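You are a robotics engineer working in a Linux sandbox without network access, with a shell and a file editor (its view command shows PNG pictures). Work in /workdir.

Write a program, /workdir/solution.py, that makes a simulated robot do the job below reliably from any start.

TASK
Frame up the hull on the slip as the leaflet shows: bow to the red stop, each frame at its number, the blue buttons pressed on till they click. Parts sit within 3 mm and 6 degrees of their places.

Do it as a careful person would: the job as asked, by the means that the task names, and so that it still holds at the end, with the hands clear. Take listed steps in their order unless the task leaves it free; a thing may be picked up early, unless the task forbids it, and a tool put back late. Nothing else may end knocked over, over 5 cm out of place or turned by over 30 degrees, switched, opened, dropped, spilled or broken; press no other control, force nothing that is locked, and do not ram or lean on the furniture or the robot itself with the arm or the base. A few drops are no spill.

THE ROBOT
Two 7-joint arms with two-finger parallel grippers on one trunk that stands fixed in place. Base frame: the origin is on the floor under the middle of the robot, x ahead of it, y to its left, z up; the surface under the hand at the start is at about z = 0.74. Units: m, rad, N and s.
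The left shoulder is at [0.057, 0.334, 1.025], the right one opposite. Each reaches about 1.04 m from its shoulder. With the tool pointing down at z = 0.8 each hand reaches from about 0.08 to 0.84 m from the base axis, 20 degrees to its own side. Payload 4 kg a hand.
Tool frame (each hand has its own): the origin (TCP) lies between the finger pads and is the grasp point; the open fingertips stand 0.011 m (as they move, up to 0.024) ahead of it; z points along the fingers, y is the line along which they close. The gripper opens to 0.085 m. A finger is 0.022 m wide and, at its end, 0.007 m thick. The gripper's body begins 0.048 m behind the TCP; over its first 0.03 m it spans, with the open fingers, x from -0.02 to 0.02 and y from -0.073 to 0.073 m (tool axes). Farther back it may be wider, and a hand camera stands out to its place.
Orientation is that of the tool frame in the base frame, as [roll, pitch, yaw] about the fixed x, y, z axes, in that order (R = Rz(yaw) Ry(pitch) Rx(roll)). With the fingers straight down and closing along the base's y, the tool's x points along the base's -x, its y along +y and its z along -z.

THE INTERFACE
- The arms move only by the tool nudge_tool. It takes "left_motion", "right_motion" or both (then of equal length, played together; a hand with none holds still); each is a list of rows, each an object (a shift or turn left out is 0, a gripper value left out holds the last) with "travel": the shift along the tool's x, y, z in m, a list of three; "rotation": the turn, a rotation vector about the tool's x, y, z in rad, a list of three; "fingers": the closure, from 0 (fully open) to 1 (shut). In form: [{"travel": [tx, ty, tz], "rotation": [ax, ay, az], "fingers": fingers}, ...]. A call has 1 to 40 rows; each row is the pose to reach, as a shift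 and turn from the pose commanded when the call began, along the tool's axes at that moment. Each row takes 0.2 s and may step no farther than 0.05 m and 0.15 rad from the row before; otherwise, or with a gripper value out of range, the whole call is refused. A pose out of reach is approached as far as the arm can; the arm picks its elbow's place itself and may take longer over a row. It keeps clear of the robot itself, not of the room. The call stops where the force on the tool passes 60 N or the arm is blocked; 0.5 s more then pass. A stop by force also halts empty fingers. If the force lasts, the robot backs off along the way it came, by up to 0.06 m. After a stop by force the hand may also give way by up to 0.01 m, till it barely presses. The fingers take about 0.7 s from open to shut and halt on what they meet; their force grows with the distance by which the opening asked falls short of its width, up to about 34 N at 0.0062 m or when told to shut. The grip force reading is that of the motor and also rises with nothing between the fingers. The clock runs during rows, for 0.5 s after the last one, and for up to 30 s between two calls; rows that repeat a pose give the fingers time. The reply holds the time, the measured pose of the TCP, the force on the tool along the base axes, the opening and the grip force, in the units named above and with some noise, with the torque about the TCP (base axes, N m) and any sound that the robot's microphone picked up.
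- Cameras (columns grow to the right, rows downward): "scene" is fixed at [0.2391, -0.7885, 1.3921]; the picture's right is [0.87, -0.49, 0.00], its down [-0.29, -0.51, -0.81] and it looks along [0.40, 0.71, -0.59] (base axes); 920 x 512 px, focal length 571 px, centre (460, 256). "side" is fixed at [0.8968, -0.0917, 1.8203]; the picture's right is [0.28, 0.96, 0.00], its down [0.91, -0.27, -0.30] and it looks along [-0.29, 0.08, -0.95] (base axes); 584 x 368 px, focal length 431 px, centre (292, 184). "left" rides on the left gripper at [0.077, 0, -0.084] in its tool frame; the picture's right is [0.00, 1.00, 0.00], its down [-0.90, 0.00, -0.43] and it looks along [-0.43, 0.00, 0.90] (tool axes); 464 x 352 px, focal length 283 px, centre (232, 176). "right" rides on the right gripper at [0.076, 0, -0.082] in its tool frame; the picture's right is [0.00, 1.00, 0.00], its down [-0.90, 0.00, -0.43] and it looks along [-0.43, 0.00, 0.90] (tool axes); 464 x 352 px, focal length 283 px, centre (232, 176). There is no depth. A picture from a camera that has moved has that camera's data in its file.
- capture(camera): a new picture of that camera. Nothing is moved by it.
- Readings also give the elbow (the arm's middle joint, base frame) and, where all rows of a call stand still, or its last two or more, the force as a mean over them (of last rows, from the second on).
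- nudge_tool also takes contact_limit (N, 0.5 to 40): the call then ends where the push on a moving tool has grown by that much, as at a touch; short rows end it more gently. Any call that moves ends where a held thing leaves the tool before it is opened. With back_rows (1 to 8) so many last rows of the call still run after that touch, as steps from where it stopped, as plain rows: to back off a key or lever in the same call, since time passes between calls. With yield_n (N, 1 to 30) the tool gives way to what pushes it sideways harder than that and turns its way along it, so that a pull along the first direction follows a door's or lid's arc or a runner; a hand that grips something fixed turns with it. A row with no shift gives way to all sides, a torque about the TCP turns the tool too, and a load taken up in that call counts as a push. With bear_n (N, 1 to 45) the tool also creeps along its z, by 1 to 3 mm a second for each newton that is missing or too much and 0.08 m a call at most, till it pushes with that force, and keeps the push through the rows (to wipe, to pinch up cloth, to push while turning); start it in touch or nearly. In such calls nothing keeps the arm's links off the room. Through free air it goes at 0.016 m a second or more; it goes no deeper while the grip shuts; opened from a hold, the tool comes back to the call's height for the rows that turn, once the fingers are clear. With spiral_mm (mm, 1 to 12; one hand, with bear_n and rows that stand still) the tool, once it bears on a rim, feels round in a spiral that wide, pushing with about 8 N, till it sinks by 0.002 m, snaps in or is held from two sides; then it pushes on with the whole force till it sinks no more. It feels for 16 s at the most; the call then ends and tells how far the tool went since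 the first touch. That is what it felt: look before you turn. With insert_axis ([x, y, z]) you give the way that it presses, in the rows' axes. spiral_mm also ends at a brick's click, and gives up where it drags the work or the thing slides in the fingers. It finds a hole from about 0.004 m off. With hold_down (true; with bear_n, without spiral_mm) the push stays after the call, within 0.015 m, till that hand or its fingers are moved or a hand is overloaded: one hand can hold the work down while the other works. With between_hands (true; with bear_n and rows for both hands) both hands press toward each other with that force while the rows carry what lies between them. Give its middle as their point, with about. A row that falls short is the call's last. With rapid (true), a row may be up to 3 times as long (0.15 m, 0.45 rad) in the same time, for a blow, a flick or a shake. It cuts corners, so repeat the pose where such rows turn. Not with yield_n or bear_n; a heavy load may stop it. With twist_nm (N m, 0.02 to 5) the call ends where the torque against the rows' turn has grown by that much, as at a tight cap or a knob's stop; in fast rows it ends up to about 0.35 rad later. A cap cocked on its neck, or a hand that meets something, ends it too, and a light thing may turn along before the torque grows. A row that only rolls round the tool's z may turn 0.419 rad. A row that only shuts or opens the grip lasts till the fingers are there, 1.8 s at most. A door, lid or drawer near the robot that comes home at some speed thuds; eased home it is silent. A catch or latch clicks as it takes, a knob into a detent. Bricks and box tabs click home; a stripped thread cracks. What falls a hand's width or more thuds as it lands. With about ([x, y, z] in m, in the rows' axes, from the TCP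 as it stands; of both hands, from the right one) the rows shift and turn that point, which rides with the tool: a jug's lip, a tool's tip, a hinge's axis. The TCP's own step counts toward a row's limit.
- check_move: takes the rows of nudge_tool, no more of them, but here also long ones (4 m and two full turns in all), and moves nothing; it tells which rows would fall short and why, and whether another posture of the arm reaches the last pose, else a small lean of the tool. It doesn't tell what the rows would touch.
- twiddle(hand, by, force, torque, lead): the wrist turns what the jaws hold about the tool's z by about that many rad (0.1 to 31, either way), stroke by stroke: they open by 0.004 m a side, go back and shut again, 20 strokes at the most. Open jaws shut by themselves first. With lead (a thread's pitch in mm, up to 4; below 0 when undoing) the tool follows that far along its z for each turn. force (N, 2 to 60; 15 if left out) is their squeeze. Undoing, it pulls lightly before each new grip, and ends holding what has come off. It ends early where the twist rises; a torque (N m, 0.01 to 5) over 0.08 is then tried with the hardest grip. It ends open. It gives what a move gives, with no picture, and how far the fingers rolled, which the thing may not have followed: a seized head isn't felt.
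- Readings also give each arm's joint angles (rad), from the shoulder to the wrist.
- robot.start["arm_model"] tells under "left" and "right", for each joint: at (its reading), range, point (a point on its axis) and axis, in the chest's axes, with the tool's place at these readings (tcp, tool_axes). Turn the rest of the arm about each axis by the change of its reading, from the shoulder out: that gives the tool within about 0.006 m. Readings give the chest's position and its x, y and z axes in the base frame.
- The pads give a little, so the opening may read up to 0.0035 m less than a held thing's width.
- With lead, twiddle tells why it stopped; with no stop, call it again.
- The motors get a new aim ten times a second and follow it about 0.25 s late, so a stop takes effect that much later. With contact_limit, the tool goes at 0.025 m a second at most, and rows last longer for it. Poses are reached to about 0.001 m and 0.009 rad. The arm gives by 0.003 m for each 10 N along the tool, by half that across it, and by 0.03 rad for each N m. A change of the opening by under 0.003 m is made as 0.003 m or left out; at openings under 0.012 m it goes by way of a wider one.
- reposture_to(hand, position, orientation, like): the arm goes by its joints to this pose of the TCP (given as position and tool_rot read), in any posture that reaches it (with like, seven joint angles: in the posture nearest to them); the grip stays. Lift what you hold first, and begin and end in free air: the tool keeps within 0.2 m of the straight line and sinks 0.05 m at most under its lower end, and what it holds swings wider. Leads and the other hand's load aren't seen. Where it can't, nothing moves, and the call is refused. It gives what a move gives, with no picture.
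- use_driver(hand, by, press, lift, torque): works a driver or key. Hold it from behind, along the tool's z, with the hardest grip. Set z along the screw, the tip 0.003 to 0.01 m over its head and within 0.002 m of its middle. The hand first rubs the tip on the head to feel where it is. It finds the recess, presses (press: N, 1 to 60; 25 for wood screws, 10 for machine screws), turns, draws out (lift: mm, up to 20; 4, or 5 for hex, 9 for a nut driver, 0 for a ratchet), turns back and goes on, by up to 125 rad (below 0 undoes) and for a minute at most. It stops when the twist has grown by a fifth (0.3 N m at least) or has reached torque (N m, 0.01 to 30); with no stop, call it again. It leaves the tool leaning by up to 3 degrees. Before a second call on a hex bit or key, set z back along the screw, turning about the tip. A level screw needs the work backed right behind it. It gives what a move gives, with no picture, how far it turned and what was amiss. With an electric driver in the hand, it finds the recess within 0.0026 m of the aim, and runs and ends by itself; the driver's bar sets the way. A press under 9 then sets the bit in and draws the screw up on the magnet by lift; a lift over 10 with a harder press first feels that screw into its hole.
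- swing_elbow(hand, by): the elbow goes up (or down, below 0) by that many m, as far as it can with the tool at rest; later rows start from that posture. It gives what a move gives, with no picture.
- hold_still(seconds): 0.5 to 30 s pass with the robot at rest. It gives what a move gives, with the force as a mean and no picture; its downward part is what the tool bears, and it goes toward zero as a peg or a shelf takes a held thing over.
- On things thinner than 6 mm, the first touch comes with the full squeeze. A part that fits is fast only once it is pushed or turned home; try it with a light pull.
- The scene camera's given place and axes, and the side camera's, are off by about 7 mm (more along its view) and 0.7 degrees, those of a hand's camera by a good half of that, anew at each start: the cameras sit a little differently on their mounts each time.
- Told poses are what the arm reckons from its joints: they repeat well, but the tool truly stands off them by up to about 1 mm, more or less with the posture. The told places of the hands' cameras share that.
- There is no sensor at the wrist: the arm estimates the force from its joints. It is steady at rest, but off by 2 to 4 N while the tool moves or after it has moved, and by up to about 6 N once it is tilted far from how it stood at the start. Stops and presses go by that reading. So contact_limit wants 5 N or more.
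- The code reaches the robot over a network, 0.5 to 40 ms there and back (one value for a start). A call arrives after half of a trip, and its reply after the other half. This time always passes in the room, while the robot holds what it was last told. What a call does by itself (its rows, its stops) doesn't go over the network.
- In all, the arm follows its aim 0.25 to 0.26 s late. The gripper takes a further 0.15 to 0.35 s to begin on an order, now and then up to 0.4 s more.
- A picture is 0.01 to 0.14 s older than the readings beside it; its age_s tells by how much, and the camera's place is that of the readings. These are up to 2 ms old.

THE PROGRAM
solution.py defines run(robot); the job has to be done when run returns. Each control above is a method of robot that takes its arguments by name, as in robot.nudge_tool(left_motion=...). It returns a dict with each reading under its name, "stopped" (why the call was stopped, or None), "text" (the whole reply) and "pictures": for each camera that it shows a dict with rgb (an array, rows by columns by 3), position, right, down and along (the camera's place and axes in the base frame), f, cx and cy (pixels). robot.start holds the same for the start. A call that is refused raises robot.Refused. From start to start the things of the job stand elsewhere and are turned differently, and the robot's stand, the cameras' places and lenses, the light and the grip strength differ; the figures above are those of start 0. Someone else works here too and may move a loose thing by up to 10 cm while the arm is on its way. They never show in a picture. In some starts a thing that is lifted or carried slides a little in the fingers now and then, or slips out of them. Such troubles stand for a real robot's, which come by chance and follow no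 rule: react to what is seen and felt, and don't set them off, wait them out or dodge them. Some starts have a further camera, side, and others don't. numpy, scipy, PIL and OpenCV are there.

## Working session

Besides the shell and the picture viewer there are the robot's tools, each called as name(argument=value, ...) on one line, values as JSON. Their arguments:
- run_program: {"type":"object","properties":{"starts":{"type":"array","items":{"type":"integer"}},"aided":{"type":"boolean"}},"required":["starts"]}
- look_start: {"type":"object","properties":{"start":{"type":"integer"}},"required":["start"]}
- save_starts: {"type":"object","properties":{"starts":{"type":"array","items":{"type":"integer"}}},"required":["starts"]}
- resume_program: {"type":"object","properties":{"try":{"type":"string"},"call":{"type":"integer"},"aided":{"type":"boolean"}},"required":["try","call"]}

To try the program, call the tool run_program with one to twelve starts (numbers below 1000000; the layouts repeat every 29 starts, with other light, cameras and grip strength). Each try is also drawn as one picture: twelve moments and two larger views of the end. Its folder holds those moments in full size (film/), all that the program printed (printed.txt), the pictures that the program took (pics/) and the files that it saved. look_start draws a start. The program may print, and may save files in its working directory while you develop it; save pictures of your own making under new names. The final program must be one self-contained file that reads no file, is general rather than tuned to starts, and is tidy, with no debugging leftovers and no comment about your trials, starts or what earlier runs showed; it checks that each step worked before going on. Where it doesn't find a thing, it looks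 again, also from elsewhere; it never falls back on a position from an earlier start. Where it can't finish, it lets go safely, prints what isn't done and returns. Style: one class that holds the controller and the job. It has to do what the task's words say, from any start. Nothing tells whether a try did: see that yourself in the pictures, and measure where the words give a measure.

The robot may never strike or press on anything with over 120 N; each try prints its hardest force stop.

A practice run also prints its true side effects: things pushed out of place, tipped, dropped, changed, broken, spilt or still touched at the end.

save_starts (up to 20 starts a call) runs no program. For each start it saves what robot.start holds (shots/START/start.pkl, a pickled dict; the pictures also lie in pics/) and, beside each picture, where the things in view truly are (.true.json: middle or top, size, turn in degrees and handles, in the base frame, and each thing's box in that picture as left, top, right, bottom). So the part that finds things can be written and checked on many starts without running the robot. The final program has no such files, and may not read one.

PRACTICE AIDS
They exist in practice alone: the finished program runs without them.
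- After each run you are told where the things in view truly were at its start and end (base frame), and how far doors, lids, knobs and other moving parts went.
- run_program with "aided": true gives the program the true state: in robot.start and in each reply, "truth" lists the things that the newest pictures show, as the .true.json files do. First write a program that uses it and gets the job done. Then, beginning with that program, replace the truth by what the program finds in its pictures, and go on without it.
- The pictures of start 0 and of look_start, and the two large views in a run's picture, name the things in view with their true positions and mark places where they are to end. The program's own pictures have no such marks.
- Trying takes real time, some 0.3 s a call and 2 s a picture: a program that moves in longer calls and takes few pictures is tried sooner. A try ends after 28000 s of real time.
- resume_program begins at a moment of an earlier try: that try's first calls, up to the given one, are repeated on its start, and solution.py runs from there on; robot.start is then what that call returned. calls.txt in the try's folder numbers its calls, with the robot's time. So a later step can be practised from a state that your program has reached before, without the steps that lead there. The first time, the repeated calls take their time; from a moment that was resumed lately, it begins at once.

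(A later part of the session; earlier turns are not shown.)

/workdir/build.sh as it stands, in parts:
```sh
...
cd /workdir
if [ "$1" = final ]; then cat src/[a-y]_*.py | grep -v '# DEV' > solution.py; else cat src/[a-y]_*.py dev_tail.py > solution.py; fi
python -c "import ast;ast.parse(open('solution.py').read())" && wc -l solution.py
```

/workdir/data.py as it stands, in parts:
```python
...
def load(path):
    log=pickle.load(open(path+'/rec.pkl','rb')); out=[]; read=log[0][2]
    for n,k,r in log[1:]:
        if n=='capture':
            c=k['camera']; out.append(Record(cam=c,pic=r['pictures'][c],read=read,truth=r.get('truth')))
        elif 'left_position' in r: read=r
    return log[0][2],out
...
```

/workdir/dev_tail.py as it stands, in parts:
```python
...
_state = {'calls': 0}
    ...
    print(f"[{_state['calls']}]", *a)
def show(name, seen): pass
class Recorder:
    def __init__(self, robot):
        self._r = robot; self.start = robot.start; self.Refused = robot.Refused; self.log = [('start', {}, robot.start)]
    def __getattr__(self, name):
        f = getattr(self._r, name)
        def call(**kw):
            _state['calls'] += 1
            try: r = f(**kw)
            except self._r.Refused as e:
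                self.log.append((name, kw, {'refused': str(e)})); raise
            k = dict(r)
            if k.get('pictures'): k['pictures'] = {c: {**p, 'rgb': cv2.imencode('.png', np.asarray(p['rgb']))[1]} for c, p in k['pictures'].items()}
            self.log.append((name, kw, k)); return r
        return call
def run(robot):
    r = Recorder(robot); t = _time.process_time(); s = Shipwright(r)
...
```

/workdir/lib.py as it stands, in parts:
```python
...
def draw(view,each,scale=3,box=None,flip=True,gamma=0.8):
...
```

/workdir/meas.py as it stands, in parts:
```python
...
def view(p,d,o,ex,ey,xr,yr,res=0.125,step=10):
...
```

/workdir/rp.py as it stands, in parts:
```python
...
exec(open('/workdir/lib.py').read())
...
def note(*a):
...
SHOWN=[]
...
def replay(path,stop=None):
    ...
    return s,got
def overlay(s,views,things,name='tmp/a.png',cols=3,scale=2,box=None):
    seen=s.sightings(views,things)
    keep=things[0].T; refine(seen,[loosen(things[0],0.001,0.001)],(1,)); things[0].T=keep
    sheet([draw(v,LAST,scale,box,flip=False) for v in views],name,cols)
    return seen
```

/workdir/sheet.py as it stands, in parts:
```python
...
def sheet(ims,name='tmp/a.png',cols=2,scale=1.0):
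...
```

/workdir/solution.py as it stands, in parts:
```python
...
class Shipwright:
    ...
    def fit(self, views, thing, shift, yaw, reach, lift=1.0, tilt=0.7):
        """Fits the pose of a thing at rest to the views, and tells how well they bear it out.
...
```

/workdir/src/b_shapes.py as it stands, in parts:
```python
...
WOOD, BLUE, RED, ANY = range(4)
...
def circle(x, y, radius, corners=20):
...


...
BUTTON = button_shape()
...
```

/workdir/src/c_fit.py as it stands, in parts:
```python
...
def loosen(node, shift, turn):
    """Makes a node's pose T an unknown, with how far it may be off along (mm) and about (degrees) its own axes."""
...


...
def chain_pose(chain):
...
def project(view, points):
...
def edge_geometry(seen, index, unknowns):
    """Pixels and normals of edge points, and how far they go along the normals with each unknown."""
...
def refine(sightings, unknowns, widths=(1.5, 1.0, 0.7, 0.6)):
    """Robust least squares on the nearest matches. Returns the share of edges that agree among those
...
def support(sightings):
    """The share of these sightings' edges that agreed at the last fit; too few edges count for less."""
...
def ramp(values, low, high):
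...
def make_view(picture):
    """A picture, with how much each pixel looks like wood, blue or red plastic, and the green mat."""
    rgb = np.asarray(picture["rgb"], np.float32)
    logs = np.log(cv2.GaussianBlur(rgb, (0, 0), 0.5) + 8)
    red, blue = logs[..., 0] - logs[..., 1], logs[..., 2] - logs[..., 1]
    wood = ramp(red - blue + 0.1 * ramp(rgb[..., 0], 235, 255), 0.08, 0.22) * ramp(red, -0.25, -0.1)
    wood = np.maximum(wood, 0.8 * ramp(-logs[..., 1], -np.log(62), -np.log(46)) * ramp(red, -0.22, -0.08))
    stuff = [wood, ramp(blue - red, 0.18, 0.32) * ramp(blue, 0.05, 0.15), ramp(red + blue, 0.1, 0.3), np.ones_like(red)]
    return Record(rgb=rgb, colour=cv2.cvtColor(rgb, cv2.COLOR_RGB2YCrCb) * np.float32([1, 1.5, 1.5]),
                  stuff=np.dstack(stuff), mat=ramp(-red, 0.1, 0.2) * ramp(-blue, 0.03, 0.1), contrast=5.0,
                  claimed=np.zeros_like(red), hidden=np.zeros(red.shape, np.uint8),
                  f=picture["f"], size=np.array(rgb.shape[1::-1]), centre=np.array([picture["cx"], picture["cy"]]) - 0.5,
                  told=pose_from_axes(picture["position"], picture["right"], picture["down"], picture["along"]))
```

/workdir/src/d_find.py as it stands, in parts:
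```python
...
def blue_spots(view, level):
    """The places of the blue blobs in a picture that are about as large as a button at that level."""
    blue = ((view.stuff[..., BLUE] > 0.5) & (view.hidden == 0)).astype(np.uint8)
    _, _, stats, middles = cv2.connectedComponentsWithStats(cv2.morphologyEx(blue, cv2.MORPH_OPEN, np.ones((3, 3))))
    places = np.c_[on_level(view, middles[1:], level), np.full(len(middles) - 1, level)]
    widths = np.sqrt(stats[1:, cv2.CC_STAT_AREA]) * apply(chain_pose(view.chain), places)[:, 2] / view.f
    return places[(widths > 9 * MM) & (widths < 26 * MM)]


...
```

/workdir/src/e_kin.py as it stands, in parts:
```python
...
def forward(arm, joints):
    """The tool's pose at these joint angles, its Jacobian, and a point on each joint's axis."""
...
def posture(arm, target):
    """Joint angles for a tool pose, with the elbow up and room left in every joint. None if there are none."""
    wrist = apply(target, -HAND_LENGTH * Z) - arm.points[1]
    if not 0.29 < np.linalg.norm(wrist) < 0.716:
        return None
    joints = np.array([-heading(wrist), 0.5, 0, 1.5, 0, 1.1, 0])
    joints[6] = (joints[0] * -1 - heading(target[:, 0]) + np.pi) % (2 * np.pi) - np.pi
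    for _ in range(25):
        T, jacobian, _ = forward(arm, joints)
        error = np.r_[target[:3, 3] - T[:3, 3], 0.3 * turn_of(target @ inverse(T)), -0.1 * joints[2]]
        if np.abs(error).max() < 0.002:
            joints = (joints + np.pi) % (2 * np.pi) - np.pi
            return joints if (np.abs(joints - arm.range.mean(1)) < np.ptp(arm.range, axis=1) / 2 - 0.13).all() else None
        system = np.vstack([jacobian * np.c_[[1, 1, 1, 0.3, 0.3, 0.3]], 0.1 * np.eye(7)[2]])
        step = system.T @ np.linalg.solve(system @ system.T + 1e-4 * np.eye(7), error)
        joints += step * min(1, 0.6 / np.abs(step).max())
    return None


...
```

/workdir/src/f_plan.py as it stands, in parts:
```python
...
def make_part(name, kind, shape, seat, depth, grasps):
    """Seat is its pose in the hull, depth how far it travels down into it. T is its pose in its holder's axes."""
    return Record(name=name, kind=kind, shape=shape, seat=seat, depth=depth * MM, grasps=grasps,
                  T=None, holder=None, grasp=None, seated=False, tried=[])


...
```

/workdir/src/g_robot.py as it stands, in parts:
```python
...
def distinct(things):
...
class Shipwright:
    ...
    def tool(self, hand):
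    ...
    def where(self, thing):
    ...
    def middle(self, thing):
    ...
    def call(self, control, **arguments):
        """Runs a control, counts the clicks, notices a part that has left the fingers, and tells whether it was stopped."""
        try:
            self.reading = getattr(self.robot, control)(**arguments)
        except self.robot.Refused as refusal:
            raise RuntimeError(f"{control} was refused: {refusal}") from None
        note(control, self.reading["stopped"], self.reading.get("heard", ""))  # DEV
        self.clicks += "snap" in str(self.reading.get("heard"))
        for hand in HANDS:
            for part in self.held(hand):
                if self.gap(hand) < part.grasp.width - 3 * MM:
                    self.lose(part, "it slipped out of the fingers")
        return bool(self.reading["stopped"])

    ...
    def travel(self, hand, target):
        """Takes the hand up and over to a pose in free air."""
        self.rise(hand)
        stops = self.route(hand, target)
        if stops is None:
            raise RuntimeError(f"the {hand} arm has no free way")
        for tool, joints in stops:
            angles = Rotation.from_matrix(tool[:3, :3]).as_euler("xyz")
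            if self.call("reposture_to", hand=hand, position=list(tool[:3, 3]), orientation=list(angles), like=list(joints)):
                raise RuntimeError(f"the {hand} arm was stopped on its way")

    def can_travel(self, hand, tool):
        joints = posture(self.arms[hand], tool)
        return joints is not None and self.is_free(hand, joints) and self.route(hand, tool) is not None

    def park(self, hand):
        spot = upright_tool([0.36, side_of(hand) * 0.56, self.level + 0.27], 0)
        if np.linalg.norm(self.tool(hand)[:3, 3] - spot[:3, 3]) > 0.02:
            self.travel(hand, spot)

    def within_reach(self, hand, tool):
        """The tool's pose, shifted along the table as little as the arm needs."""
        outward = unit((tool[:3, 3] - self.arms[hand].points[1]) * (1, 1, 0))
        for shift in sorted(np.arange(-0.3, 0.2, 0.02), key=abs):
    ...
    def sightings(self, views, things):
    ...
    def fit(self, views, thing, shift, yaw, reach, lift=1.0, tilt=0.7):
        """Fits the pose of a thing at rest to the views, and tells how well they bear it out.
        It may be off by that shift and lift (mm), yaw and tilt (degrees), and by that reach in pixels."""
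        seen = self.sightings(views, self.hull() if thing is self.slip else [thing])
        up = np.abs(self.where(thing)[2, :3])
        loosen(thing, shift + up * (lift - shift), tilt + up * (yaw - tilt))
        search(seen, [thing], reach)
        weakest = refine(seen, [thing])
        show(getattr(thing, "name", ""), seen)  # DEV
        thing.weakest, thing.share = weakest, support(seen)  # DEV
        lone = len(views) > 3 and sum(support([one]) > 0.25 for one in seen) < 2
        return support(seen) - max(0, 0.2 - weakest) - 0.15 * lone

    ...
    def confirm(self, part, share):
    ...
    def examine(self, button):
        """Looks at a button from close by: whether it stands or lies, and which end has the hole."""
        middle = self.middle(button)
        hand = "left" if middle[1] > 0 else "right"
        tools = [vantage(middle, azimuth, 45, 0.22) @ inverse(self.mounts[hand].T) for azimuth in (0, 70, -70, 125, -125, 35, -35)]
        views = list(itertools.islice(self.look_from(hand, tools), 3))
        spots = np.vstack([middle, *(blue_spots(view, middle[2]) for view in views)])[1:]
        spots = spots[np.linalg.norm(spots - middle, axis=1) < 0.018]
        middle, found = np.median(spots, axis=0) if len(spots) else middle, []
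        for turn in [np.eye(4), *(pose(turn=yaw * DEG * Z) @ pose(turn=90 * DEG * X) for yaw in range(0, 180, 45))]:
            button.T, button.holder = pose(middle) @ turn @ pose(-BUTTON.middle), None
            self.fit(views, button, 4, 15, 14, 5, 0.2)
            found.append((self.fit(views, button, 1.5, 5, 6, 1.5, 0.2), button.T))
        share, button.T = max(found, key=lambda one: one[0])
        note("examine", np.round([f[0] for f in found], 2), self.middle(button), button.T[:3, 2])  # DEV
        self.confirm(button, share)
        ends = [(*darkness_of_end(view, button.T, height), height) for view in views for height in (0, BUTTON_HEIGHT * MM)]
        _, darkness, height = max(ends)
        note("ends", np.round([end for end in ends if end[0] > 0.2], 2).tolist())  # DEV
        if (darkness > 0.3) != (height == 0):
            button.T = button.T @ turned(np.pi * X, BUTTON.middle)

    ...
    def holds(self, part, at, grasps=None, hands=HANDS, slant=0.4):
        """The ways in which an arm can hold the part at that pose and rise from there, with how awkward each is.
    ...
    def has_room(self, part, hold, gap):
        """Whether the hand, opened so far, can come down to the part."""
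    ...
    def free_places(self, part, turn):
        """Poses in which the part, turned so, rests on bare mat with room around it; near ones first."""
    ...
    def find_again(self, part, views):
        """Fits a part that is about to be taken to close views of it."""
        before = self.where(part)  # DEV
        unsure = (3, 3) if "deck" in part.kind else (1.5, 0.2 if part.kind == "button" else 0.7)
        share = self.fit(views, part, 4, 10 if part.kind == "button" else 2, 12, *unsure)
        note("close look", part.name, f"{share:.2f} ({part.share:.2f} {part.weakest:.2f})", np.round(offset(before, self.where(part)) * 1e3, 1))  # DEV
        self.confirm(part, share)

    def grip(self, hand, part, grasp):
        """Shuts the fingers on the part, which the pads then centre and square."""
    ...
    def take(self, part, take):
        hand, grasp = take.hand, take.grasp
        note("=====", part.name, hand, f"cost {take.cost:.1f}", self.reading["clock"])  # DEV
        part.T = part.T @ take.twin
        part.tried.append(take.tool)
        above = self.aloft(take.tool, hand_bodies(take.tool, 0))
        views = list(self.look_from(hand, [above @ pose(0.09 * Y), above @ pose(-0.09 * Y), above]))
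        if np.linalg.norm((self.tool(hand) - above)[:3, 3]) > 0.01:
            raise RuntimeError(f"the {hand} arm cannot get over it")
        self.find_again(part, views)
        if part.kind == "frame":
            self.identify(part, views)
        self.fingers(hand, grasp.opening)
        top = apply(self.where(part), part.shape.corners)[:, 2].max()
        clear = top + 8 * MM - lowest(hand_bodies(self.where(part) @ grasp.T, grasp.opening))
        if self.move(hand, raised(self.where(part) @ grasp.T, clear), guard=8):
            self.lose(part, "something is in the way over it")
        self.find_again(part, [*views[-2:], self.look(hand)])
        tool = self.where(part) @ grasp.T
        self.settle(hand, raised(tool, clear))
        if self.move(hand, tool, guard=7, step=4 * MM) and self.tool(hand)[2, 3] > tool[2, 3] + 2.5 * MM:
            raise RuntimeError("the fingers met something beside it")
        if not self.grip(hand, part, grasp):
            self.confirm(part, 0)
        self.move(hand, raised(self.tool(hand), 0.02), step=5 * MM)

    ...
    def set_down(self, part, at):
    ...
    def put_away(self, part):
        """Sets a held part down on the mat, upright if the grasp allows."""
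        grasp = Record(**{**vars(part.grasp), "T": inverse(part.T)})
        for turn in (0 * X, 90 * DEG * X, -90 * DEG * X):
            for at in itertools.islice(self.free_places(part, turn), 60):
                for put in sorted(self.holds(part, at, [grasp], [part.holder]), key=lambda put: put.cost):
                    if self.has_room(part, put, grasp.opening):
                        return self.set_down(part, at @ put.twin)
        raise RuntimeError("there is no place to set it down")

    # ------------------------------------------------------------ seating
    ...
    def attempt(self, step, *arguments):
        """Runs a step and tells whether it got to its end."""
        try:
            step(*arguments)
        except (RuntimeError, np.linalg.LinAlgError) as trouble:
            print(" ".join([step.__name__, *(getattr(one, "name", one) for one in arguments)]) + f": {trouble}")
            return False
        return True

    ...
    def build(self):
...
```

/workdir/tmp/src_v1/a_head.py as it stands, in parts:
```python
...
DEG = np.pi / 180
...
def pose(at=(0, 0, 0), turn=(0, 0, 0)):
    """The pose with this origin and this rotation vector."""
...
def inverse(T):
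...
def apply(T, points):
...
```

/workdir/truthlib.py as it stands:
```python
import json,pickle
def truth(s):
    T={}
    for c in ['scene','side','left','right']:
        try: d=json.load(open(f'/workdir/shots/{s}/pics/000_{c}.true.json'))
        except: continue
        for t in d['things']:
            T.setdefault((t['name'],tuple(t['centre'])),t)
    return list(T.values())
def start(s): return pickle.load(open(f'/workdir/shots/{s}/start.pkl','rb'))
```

resume_program(try="014_start38", call=506)

```text
start 38: the program ran to its end; ended at 978 s after 8 calls; force stops 0; side effects: fore deck is still touched; picture: runs/016_start38/film.png
truly, at the start (base frame, m): building slip middle [0.614, 0.086, 0.763], turned 90.0 degrees; keel middle [0.479, 0.062, 0.785], turned -90.0 degrees; hull frame middle [0.453, 0.414, 0.773], turned -90.0 degrees; hull frame middle [0.577, 0.371, 0.773], turned -90.0 degrees; hull frame middle [0.453, 0.328, 0.773], turned -90.0 degrees; hull frame middle [0.577, 0.457, 0.773], turned -90.0 degrees; hull frame middle [0.577, 0.328, 0.773], turned -90.0 degrees; hull frame middle [0.453, 0.371, 0.773], turned -90.0 degrees; hull frame middle [0.577, 0.414, 0.773], turned -90.0 degrees; hull frame middle [0.453, 0.457, 0.773], turned -90.0 degrees; stringer middle [0.333, 0.312, 0.742], turned 101.0 degrees; stringer middle [0.439, 0.07, 0.756], turned -90.0 degrees; aft deck middle [0.473, -0.253, 0.765], turned -90.0 degrees; fore deck middle [0.603, -0.257, 0.765], turned -90.0 degrees; deck button middle [0.357, -0.188, 0.748], turned 92.0 degrees; deck button middle [0.356, -0.316, 0.747], turned -4.0 degrees
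truly, at the end (base frame, m): building slip middle [0.614, 0.086, 0.763], turned 90.0 degrees; keel middle [0.614, 0.094, 0.805], turned 90.0 degrees; hull frame middle [0.615, -0.066, 0.805], turned -90.0 degrees; hull frame middle [0.614, -0.028, 0.805], turned -90.0 degrees; hull frame middle [0.614, 0.01, 0.805], turned -90.0 degrees; hull frame middle [0.614, 0.048, 0.805], turned -90.0 degrees; hull frame middle [0.614, 0.086, 0.805], turned -90.0 degrees; hull frame middle [0.614, 0.124, 0.805], turned -90.0 degrees; hull frame middle [0.614, 0.162, 0.805], turned -90.0 degrees; hull frame middle [0.613, 0.2, 0.805], turned -90.0 degrees; stringer middle [0.638, 0.067, 0.822], turned -90.0 degrees; stringer middle [0.59, 0.066, 0.822], turned -90.0 degrees; aft deck middle [0.614, 0.004, 0.839], turned 90.0 degrees; fore deck middle [0.614, 0.174, 0.912], turned 90.0 degrees; deck button middle [0.357, -0.188, 0.748], turned 92.0 degrees; deck button middle [0.356, -0.316, 0.747], turned -4.0 degrees
[0.5231, -0.2455, 0.9456] [0.4, 0.581, -0.044, 1.484, 0.424, 1.286, 0.969]
every row is in reach
0.25 ok [0.546, -0.1432, 0.9373] [0.531, 0.902, 0.215, 0.887, 0.007, 1.749, 0.424]
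0.5 ok [0.5683, -0.0411, 0.9299] [0.417, 1.157, -0.077, 0.358, -0.115, 2.009, -0.492]
0.75 ok [0.5919, 0.0606, 0.9224] [0.428, 1.126, -0.133, 0.454, -0.276, 1.696, -1.292]
0.9 ok [0.6049, 0.1226, 0.9175] [0.569, 1.042, 0.192, 0.649, -0.588, 1.426, -1.651]
1 ok [0.6139, 0.1628, 0.9149] [0.67, 1.021, 0.295, 0.714, -0.648, 1.269, -1.957]
None [0.6155, 0.1626, 0.9141] [0.67, 1.021, 0.297, 0.719, -0.649, 1.262, -1.96]
0.02 ok [0.6143, 0.163, 0.9337] [0.668, 1.009, 0.3, 0.679, -0.641, 1.307, -1.988]
```

```bash
cd /workdir && python - <<'EOF'
p='src/e_kin.py'; s=open(p).read()
s=s.replace('''            joints = (joints + np.pi) % (2 * np.pi) - np.pi
            return joints if (np.abs(joints - arm.range.mean(1)) < np.ptp(arm.range, axis=1) / 2 - 0.13).all() else None
''','''            if joints[5] < 0:
                joints[4:] = joints[4] + np.pi, -joints[5], joints[6] + np.pi
            joints = (joints + np.pi) % (2 * np.pi) - np.pi
            room = np.ptp(arm.range, axis=1) / 2 - np.abs(joints - arm.range.mean(1))
            return joints if room.min() > 0.13 and joints[5] > 0.2 else None
''')
open(p,'w').write(s)
p='src/g_robot.py'; s=open(p).read()
s=s.replace('''        for tool, joints in stops:
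            angles = Rotation.from_matrix(tool[:3, :3]).as_euler("xyz")
            if self.call("reposture_to", hand=hand, position=list(tool[:3, 3]), orientation=list(angles), like=list(joints)):
                raise RuntimeError(f"the {hand} arm was stopped on its way")
''','''        for tool, joints in stops:
            self.swing_to(hand, tool, joints)

    def swing_to(self, hand, tool, joints, splits=3):
        """Swings the joints to this posture; a swing that is refused is made in halves."""
        angles = Rotation.from_matrix(tool[:3, :3]).as_euler("xyz")
        try:
            if self.call("reposture_to", hand=hand, position=list(tool[:3, 3]), orientation=list(angles), like=list(joints)):
                raise RuntimeError(f"the {hand} arm was stopped on its way")
        except self.robot.Refused:
            if not splits:
                raise
            note("split", splits)  # DEV
            halfway = (self.joints(hand) + joints) / 2
            self.swing_to(hand, forward(self.arms[hand], halfway)[0], halfway, splits - 1)
            self.swing_to(hand, tool, joints, splits - 1)
''')
s=s.replace('''        try:
            self.reading = getattr(self.robot, control)(**arguments)
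        except self.robot.Refused as refusal:
            raise RuntimeError(f"{control} was refused: {refusal}") from None
''','''        self.reading = getattr(self.robot, control)(**arguments)
''')
s=s.replace("except (RuntimeError, np.linalg.LinAlgError) as trouble:","except (RuntimeError, self.robot.Refused, np.linalg.LinAlgError) as trouble:")
open(p,'w').write(s)
EOF
cat > t20.py <<'EOF'
exec(open('rp.py').read())
VERB=False
s=replay('runs/014_start76',stop=524)
old=s.examine
def ex(b):
    global VERB; VERB=True; SHOWN.clear(); old(b)
s.examine=ex
s.attempt=lambda step,*a:(step(*a),True)[1]
try: s.build()
except (Done,RuntimeError) as e: print('end',repr(e))
seen=SHOWN[-1][1]; views=[x.view for x in seen]
pickle.dump((views,s.mounts,s.slip.T,s.mat.T,[(p.T,p.holder) for p in s.parts]),open('tmp/ex76.pkl','wb'))
EOF
time python t20.py
```

```text
[524] examine [ 0.14 -0.07  0.14  0.14  0.14] [ 0.297 -0.451  0.748] [ 0.998 -0.066 -0.001]
end RuntimeError('it is not where it was')
real	1m1.661s
user	1m35.996s
sys	0m1.033s
```

```bash
cd /workdir && cat > t21.py <<'EOF'
exec(open('rp.py').read())
s=replay('runs/014_start76')
views,s.mounts,s.slip.T,s.mat.T,ps=pickle.load(open('tmp/ex76.pkl','rb'))
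for p,(T,h) in zip(s.parts,ps): p.T,p.holder=T,h
b=s.parts[-2]; print(s.parts[-1].T)
b.T=pose((0.297,-0.451,0.748),90*DEG*Y)@pose(-BUTTON.middle)
print(s.fit(views,b,1.5,5,6,1.5,0.2),b.share,b.weakest)
seen=s.sightings(views,[b]); refine(seen,[loosen(b,0.001,0.001)],(1,))
print([(round(x.support,1),round(x.evidence,1)) for x in seen])
def bx(v):
    c=project(v,apply(chain_pose(v.chain),s.middle(b))).astype(int); return (max(c[0]-60,0),max(c[1]-50,0),c[0]+60,c[1]+50)
sheet([draw(v,LAST,4,bx(v),flip=False) for v in views],'tmp/a.png',3)
EOF
python t21.py
```

```text
[[ 1.     0.     0.     0.301]
 [ 0.     1.     0.    -0.475]
 [ 0.     0.     1.     0.745]
 [ 0.     0.     0.     1.   ]]
0.14475564518831724 0.22086832101213913 0.12388732417617812
[(np.float64(12.7), np.float64(41.2)), (np.float64(8.4), np.float64(40.3)), (np.float64(5.2), np.float64(36.3))]
```

View /workdir/tmp/a.png

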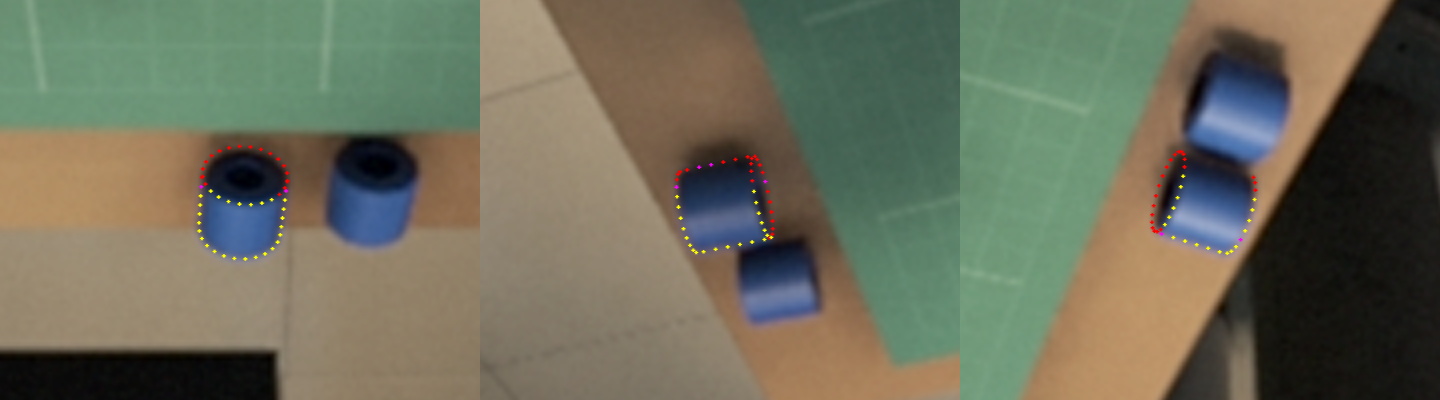

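```bash
cd /workdir && python - <<'EOF'
p='src/c_fit.py'; s=open(p).read()
a=s.index('    wood = ramp(red - blue + 0.1'); b=s.index('                  claimed=')
s=s[:a]+'''    dark = 0.8 * ramp(-logs[..., 1], -np.log(62), -np.log(46))
    wood = ramp(red - blue + 0.1 * ramp(rgb[..., 0], 235, 255), 0.08, 0.22) * ramp(red, -0.25, -0.1)
    plastic = ramp(blue - red, 0.18, 0.32) * ramp(blue, 0.05, 0.15)
    stuff = [np.maximum(wood, dark * ramp(red, -0.22, -0.08)), np.maximum(plastic, dark * ramp(blue - red, -0.3, -0.1)),
             ramp(red + blue, 0.1, 0.3), np.ones_like(red)]
    return Record(rgb=rgb, colour=cv2.cvtColor(rgb, cv2.COLOR_RGB2YCrCb) * np.float32([1, 1.5, 1.5]), blue=plastic,
                  stuff=np.dstack(stuff), mat=ramp(-red, 0.1, 0.2) * ramp(-blue, 0.03, 0.1), contrast=5.0,
'''+s[b:]
open(p,'w').write(s)
p='src/d_find.py'; s=open(p).read()
s=s.replace("((view.stuff[..., BLUE] > 0.5) & (view.hidden == 0))","((view.blue > 0.5) & (view.hidden == 0))")
open(p,'w').write(s)
EOF
cat > btn.py <<'EOF'
"""replays a run and shows the button fits"""
exec(open('rp.py').read())
VERB=False
s=replay('runs/'+sys.argv[1],stop=int(sys.argv[2]) if len(sys.argv)>2 else None)
ims=[]
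def bx(seen):
    c=project(seen.view,apply(chain_pose(seen.chain),BUTTON.middle)).astype(int); return (max(c[0]-40,0),max(c[1]-35,0),c[0]+40,c[1]+35)
def show(name,seen):
    if name.startswith('observe') and 'button' in name:
        for x in seen:
            if x.shape is BUTTON and x is seen[-1] or x is seen[-2]: ims.append(draw(x.view,[e for e in LAST if e.seen is x],4,bx(x),flip=False))
old=s.examine
def ex(b):
    global VERB; VERB=True; old(b)
s.examine=ex
s.attempt=lambda step,*a:(step(*a),True)[1]
try: s.build()
except (Done,RuntimeError) as e: print('end',repr(e))
if ims: sheet(ims,'tmp/a.png',6)
EOF
(python btn.py 014_start76 524 > tmp/o1.txt 2>&1 &); python btn.py 013_start5 | grep -E "examine|ends|observe|close|end" | cut -c1-170; cat tmp/o1.txt
```

```text
[496] examine [0.28 0.17 0.64 0.64 0.64] [ 0.406 -0.228  0.749] [ 0.999  0.041 -0.013]
[496] ends [[0.67, 0.81, 0.02], [0.23, 0.72, 0.02]]
[504] close look aft button 0.69 (0.69 0.57) [ 0.3 -0.7  0.1 -4.3 -4.7 -0.1]
[507] close look aft button 0.64 (0.64 0.54) [-0.5  0.1  0.4  4.1 -6.4 -0.2]
end RuntimeError('the left arm has no free way')
```

View /workdir/tmp/a.png

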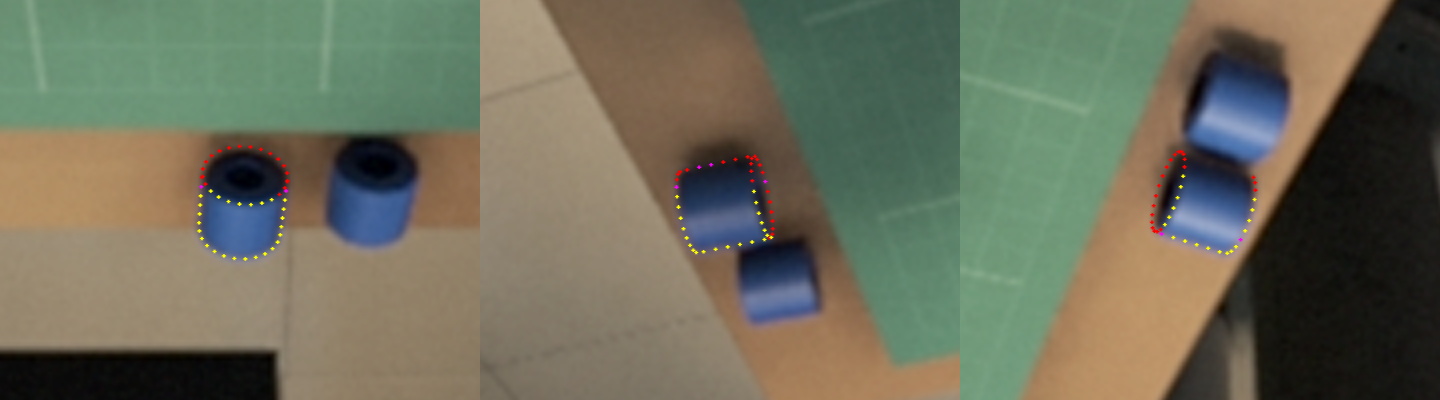

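```bash
cd /workdir && cat tmp/o1.txt; python - <<'EOF'
p='dev_tail.py'; s=open(p).read()
s=s.replace("def show(name, seen): pass\n",'''def show(name, seen):
    if not name.startswith(('observe', 'hand over', 'close', 'examine', 'inspect')): return
    ims = []
    for view in distinct(x.view for x in seen):
        own = [x for x in seen if x.view is view]; last = own[-1]
        c = project(view, apply(chain_pose(last.chain), last.shape.corners)); mid = (c.min(0) + c.max(0)) / 2
        half = float(np.clip(np.ptp(c, axis=0).max() * 0.65, 35, 240)); k = 240 / half
        im = cv2.warpAffine((255 * (view.rgb[..., ::-1] / 255) ** 0.75).astype('u1'), np.array([[k, 0, 240 - k * mid[0]], [0, k, 200 - k * mid[1]]]), (480, 400), flags=cv2.INTER_CUBIC)
        for e in LAST:
            if e.seen.view is view:
                for q, a in zip((edge_geometry(e.seen, e.index, [])[0] - mid) * k + (240, 200), e.agree):
                    cv2.circle(im, (int(q[0] * 16), int(q[1] * 16)), 18, (0, 255, 255) if a > 0.35 else (255, 0, 255) if a > 0.12 else (0, 0, 255), -1, cv2.LINE_AA, 4)
        cv2.putText(im, f"{_state['calls']} {name} {support([last]):.2f}", (4, 16), 0, 0.5, (255, 255, 255), 1)
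        ims.append(im)
    cv2.imwrite(f"fit_{_state['calls']:04d}_{name.split()[0]}.jpg", np.hstack(ims))
''')
open(p,'w').write(s)
p='src/g_robot.py'; s=open(p).read()
s=s.replace('''        show(getattr(thing, "name", ""), seen)  # DEV
''','''        self.seen = seen  # DEV
''')
s=s.replace('''        note("close look", part.name''','''        show("close " + part.name, self.seen)  # DEV
        note("close look", part.name''')
s=s.replace('''        note("examine", np.round(''','''        self.fit(views, button, 0.01, 0.01, 3, 0.01, 0.01); show("examine", self.seen)  # DEV
        note("examine", np.round(''')
s=s.replace('''        grasp = Record(**{**vars(part.grasp), "T": inverse(part.T)})
        for turn in (0 * X, 90 * DEG * X, -90 * DEG * X):
            for at in itertools.islice(self.free_places(part, turn), 60):
                for put in sorted(self.holds(part, at, [grasp], [part.holder]), key=lambda put: put.cost):
                    if self.has_room(part, put, grasp.opening):
                        return self.set_down(part, at @ put.twin)
        raise RuntimeError("there is no place to set it down")
''','''        grasp = Record(**{**vars(part.grasp), "T": inverse(part.T)})
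        for turn in (0 * X, 90 * DEG * X, -90 * DEG * X):
            for at in itertools.islice(self.free_places(part, turn), 120):
                for put in sorted(self.holds(part, at, [grasp], [part.holder]), key=lambda put: put.cost):
                    if self.has_room(part, put, grasp.opening):
                        return self.set_down(part, at @ put.twin)
        return self.set_down(part, part.taken_from)
''')
s=s.replace('''        """Sets a held part down on the mat, upright if the grasp allows."""''','''        """Sets a held part down on bare mat, upright if the grasp allows, or else where it was taken from."""''')
s=s.replace('''        if not self.grip(hand, part, grasp):
            self.confirm(part, 0)
''','''        part.taken_from = self.where(part)
        if not self.grip(hand, part, grasp):
            self.confirm(part, 0)
''')
open(p,'w').write(s)
p='src/f_plan.py'; s=open(p).read()
s=s.replace("T=None, holder=None, grasp=None, seated=False, tried=[])","T=None, holder=None, grasp=None, taken_from=None, seated=False, tried=[])")
open(p,'w').write(s)
EOF
python plan_all.py 5 6 0 17 | cut -c1-300; ./build.sh
```

```text
[524] examine [0.21 0.15 0.38 0.38 0.38] [ 0.297 -0.451  0.748] [ 0.998 -0.067 -0.003]
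[524] ends [[0.68, 0.7, 0.02], [0.25, 0.67, 0.02]]
[524] ===== aft button right cost 0.3 1002.8
end Done()
5 6s [0.637 0.115] aft deck:l 12/12 c1.7 | fore deck:r 12/12 c2.8 | aft button:l 42/48 c3.1 | fore button:l 54/36 c3.1
6 51s [ 0.487 -0.035] fore button:SET r 0/0 z0 2s | fore button:l 30/60 c3.1
0 6s [0.658 0.063] frame 7:l 12/12 c1.2 | frame 8:l 12/12 c1.3 | starboard stringer:r 24/24 c3.5 | aft deck:l 24/24 c2.5 | fore deck:r 0/0 c2.1 | aft button:l 54/36 c3.2
17 8s [0.567 0.037] fore deck:r 12/12 c0.8 | fore button:l 54/36 c3.7
1816 solution.py
```

run_program(starts=[67,105,180,145])

```text
start 67: the program ran to its end; ended at 1415 s after 695 calls; force stops 0; side effects: none; picture: runs/017_start67/film.png
truly, at the start (base frame, m): building slip middle [0.614, 0.086, 0.763], turned 90.0 degrees; keel middle [0.479, 0.062, 0.785], turned -90.0 degrees; hull frame middle [0.453, 0.414, 0.773], turned -90.0 degrees; hull frame middle [0.577, 0.371, 0.773], turned -90.0 degrees; hull frame middle [0.453, 0.328, 0.773], turned -90.0 degrees; hull frame middle [0.577, 0.457, 0.773], turned -90.0 degrees; hull frame middle [0.577, 0.328, 0.773], turned -90.0 degrees; hull frame middle [0.453, 0.371, 0.773], turned -90.0 degrees; hull frame middle [0.577, 0.414, 0.773], turned -90.0 degrees; hull frame middle [0.453, 0.457, 0.773], turned -90.0 degrees; stringer middle [0.333, 0.313, 0.742], turned 101.0 degrees; stringer middle [0.439, 0.07, 0.756], turned -90.0 degrees; aft deck middle [0.473, -0.253, 0.765], turned -90.0 degrees; fore deck middle [0.603, -0.257, 0.765], turned -90.0 degrees; deck button middle [0.357, -0.188, 0.748], turned 92.0 degrees; deck button middle [0.356, -0.316, 0.747], turned -4.0 degrees
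truly, at the end (base frame, m): building slip middle [0.614, 0.086, 0.763], turned 90.0 degrees; keel middle [0.614, 0.095, 0.805], turned 90.0 degrees; hull frame middle [0.614, -0.065, 0.805], turned -90.0 degrees; hull frame middle [0.614, -0.027, 0.805], turned -90.0 degrees; hull frame middle [0.614, 0.011, 0.805], turned -90.0 degrees; hull frame middle [0.614, 0.049, 0.805], turned -90.0 degrees; hull frame middle [0.614, 0.087, 0.805], turned -90.0 degrees; hull frame middle [0.614, 0.125, 0.805], turned -90.0 degrees; hull frame middle [0.614, 0.163, 0.805], turned -90.0 degrees; hull frame middle [0.614, 0.201, 0.805], turned -90.0 degrees; stringer middle [0.638, 0.068, 0.822], turned -90.0 degrees; stringer middle [0.59, 0.068, 0.822], turned -90.0 degrees; aft deck middle [0.614, 0.005, 0.839], turned 90.0 degrees; fore deck middle [0.614, 0.175, 0.839], turned 90.0 degrees; deck button middle [0.614, -0.046, 0.842], turned -145.0 degrees; deck button middle [0.613, 0.22, 0.842], turned 48.0 degrees
 hull is framed up.
cpu 116 calls 695 left []
                                                                                                                                                                                                                                                                                                                                                                                                                                                                                                                                                                                                                                                                                                                                                                                                                                                                                                                                                                                                                                                                                                                                                                                                                                                                                                                                                                           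                                                                                                                                                                                                                                                                                                                                                                                                                                                                                                                                                                                                                                                                                                                                                                                                                                                                                                                                                                                                                                                                                                                                                                       END

start 105: the program ran to its end; ended at 1345 s after 693 calls; force stops 0; side effects: none; picture: runs/017_start105/film.png
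truly, at the start (base frame, m): building slip middle [0.576, -0.057, 0.763], turned -90.0 degrees; keel middle [0.429, -0.088, 0.785], turned -90.0 degrees; hull frame middle [0.403, 0.264, 0.773], turned -90.0 degrees; hull frame middle [0.527, 0.221, 0.773], turned -90.0 degrees; hull frame middle [0.403, 0.178, 0.773], turned -90.0 degrees; hull frame middle [0.527, 0.307, 0.773], turned -90.0 degrees; hull frame middle [0.527, 0.178, 0.773], turned -90.0 degrees; hull frame middle [0.403, 0.221, 0.773], turned -90.0 degrees; hull frame middle [0.527, 0.264, 0.773], turned -90.0 degrees; hull frame middle [0.403, 0.307, 0.773], turned -90.0 degrees; stringer middle [0.338, -0.112, 0.756], turned 89.0 degrees; stringer middle [0.389, -0.08, 0.756], turned -90.0 degrees; aft deck middle [0.423, -0.403, 0.765], turned -90.0 degrees; fore deck middle [0.604, -0.43, 0.761], turned -50.0 degrees; deck button middle [0.297, -0.45, 0.748], turned 85.0 degrees; deck button middle [0.3, -0.476, 0.748], turned -94.0 degrees
truly, at the end (base frame, m): building slip middle [0.576, -0.057, 0.763], turned -90.0 degrees; keel middle [0.576, -0.065, 0.805], turned -90.0 degrees; hull frame middle [0.576, 0.095, 0.805], turned -90.0 degrees; hull frame middle [0.576, 0.057, 0.805], turned -91.0 degrees; hull frame middle [0.576, 0.019, 0.805], turned -90.0 degrees; hull frame middle [0.576, -0.019, 0.805], turned -90.0 degrees; hull frame middle [0.576, -0.057, 0.805], turned -90.0 degrees; hull frame middle [0.576, -0.095, 0.805], turned -90.0 degrees; hull frame middle [0.576, -0.133, 0.805], turned -90.0 degrees; hull frame middle [0.576, -0.171, 0.805], turned 91.0 degrees; stringer middle [0.6, -0.038, 0.822], turned 90.0 degrees; stringer middle [0.552, -0.038, 0.822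], turned -90.0 degrees; aft deck middle [0.576, 0.024, 0.839], turned -90.0 degrees; fore deck middle [0.576, -0.146, 0.839], turned -90.0 degrees; deck button middle [0.297, -0.45, 0.748], turned 85.0 degrees; deck button middle [0.3, -0.476, 0.748], turned -94.0 degrees
 calls 693 left ['aft button', 'fore button']
                                                                                                                                                                                                                                                                                                                                                                                                                                                                                                                                                                                                                                                                                                                                                                                                                                                                                                                                                                                                                                                                                                                                                                                                                                                                                                                                                                                                                                                                                                                                                                                                                                                                                                                                                                                                                                                                                                                                                                                                                                                                                                                                                                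                                                                                                                                                                                                                                                                                                                                                                                  END

start 180: the program ran to its end; ended at 1001 s after 374 calls; force stops 0; side effects: none; picture: runs/017_start180/film.png
truly, at the start (base frame, m): building slip middle [0.487, -0.035, 0.763], turned -90.0 degrees; keel middle [0.379, -0.038, 0.785], turned -90.0 degrees; hull frame middle [0.353, 0.314, 0.773], turned -90.0 degrees; hull frame middle [0.477, 0.271, 0.773], turned -90.0 degrees; hull frame middle [0.353, 0.228, 0.773], turned -90.0 degrees; hull frame middle [0.477, 0.357, 0.773], turned -90.0 degrees; hull frame middle [0.477, 0.228, 0.773], turned -90.0 degrees; hull frame middle [0.353, 0.271, 0.773], turned -90.0 degrees; hull frame middle [0.477, 0.314, 0.773], turned -90.0 degrees; hull frame middle [0.353, 0.357, 0.773], turned -90.0 degrees; stringer middle [0.278, -0.091, 0.756], turned 94.0 degrees; stringer middle [0.339, -0.03, 0.756], turned -90.0 degrees; aft deck middle [0.373, -0.353, 0.765], turned -90.0 degrees; fore deck middle [0.536, -0.366, 0.765], turned 120.0 degrees; deck button middle [0.273, -0.305, 0.755], turned 85.0 degrees; deck button middle [0.33, -0.474, 0.748], turned -178.0 degrees
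truly, at the end (base frame, m): building slip middle [0.487, -0.035, 0.763], turned -90.0 degrees; keel middle [0.487, -0.043, 0.805], turned -90.0 degrees; hull frame middle [0.487, 0.117, 0.805], turned -90.0 degrees; hull frame middle [0.487, 0.079, 0.805], turned -90.0 degrees; hull frame middle [0.487, 0.041, 0.805], turned -90.0 degrees; hull frame middle [0.516, 0.186, 0.75], turned 42.0 degrees; hull frame middle [0.477, 0.228, 0.773], turned -90.0 degrees; hull frame middle [0.353, 0.271, 0.773], turned -90.0 degrees; hull frame middle [0.477, 0.314, 0.773], turned -90.0 degrees; hull frame middle [0.353, 0.357, 0.773], turned -90.0 degrees; stringer middle [0.278, -0.091, 0.756], turned 94.0 degrees; stringer middle [0.339, -0.03, 0.756], turned -90.0 degrees; aft deck middle [0.373, -0.353, 0.765], turned -90.0 degrees; fore deck middle [0.536, -0.366, 0.765], turned 120.0 degrees; deck button middle [0.273, -0.305, 0.755], turned 86.0 degrees; deck button middle [0.33, -0.474, 0.748], turned -178.0 degrees
k', 'fore deck', 'aft button', 'fore button']
                                                                                                                                                                                                                                                                                                                                                                                                                                                                                                                                                                                                                                                                                                                                                                                                                                                                                                                                                                                                                                                                                                                                                                                                                                                                                                                                                                     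                                                                                                                                                                                                                                                                                                                                                                                                                                                                                                                                                                                                                                                                                                                                                                                                                                                                                                                                                                                                                                                                                                                                                                             END

start 145: the program ran to its end; ended at 1846 s after 532 calls; force stops 0; side effects: none; picture: runs/017_start145/film.png
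truly, at the start (base frame, m): building slip middle [0.658, 0.063, 0.763], turned -91.0 degrees; keel middle [0.529, 0.012, 0.785], turned -90.0 degrees; hull frame middle [0.503, 0.364, 0.773], turned -90.0 degrees; hull frame middle [0.627, 0.321, 0.773], turned -90.0 degrees; hull frame middle [0.503, 0.278, 0.773], turned -90.0 degrees; hull frame middle [0.627, 0.407, 0.773], turned -90.0 degrees; hull frame middle [0.627, 0.278, 0.773], turned -90.0 degrees; hull frame middle [0.503, 0.321, 0.773], turned -90.0 degrees; hull frame middle [0.627, 0.364, 0.773], turned -90.0 degrees; hull frame middle [0.503, 0.407, 0.773], turned -90.0 degrees; stringer middle [0.453, 0.02, 0.756], turned -90.0 degrees; stringer middle [0.579, 0.018, 0.756], turned 93.0 degrees; aft deck middle [0.523, -0.303, 0.765], turned -90.0 degrees; fore deck middle [0.73, -0.335, 0.759], turned 19.0 degrees; deck button middle [0.407, -0.325, 0.748], turned 89.0 degrees; deck button middle [0.435, -0.393, 0.755], turned 98.0 degrees
truly, at the end (base frame, m): building slip middle [0.658, 0.063, 0.763], turned -91.0 degrees; keel middle [0.658, 0.055, 0.805], turned -91.0 degrees; hull frame middle [0.503, 0.364, 0.773], turned -90.0 degrees; hull frame middle [0.627, 0.321, 0.773], turned -90.0 degrees; hull frame middle [0.503, 0.278, 0.773], turned -90.0 degrees; hull frame middle [0.627, 0.407, 0.773], turned -90.0 degrees; hull frame middle [0.627, 0.278, 0.773], turned -90.0 degrees; hull frame middle [0.503, 0.321, 0.773], turned -90.0 degrees; hull frame middle [0.627, 0.364, 0.773], turned -90.0 degrees; hull frame middle [0.503, 0.407, 0.773], turned -90.0 degrees; stringer middle [0.453, 0.02, 0.756], turned -90.0 degrees; stringer middle [0.579, 0.018, 0.756], turned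 94.0 degrees; aft deck middle [0.523, -0.303, 0.765], turned -90.0 degrees; fore deck middle [0.73, -0.335, 0.759], turned 19.0 degrees; deck button middle [0.407, -0.325, 0.748], turned 89.0 degrees; deck button middle [0.435, -0.393, 0.755], turned 98.0 degrees
k', 'fore deck', 'aft button', 'fore button']
                                                                                                                                                                                                                                                                                                                                                                                                                                                                                                                                                                                                                                                                                                                                                                                                                                                                                                                                                                                                                                                                                                                                                                                                                                                                                                                                                                                                                                                                                                                                                                                                                                                                                                                                                                                                                                                                                                                                                                                                                                                                                                                                                                         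                                                                                                                                                                                                                                                                                                                                                                         END
```

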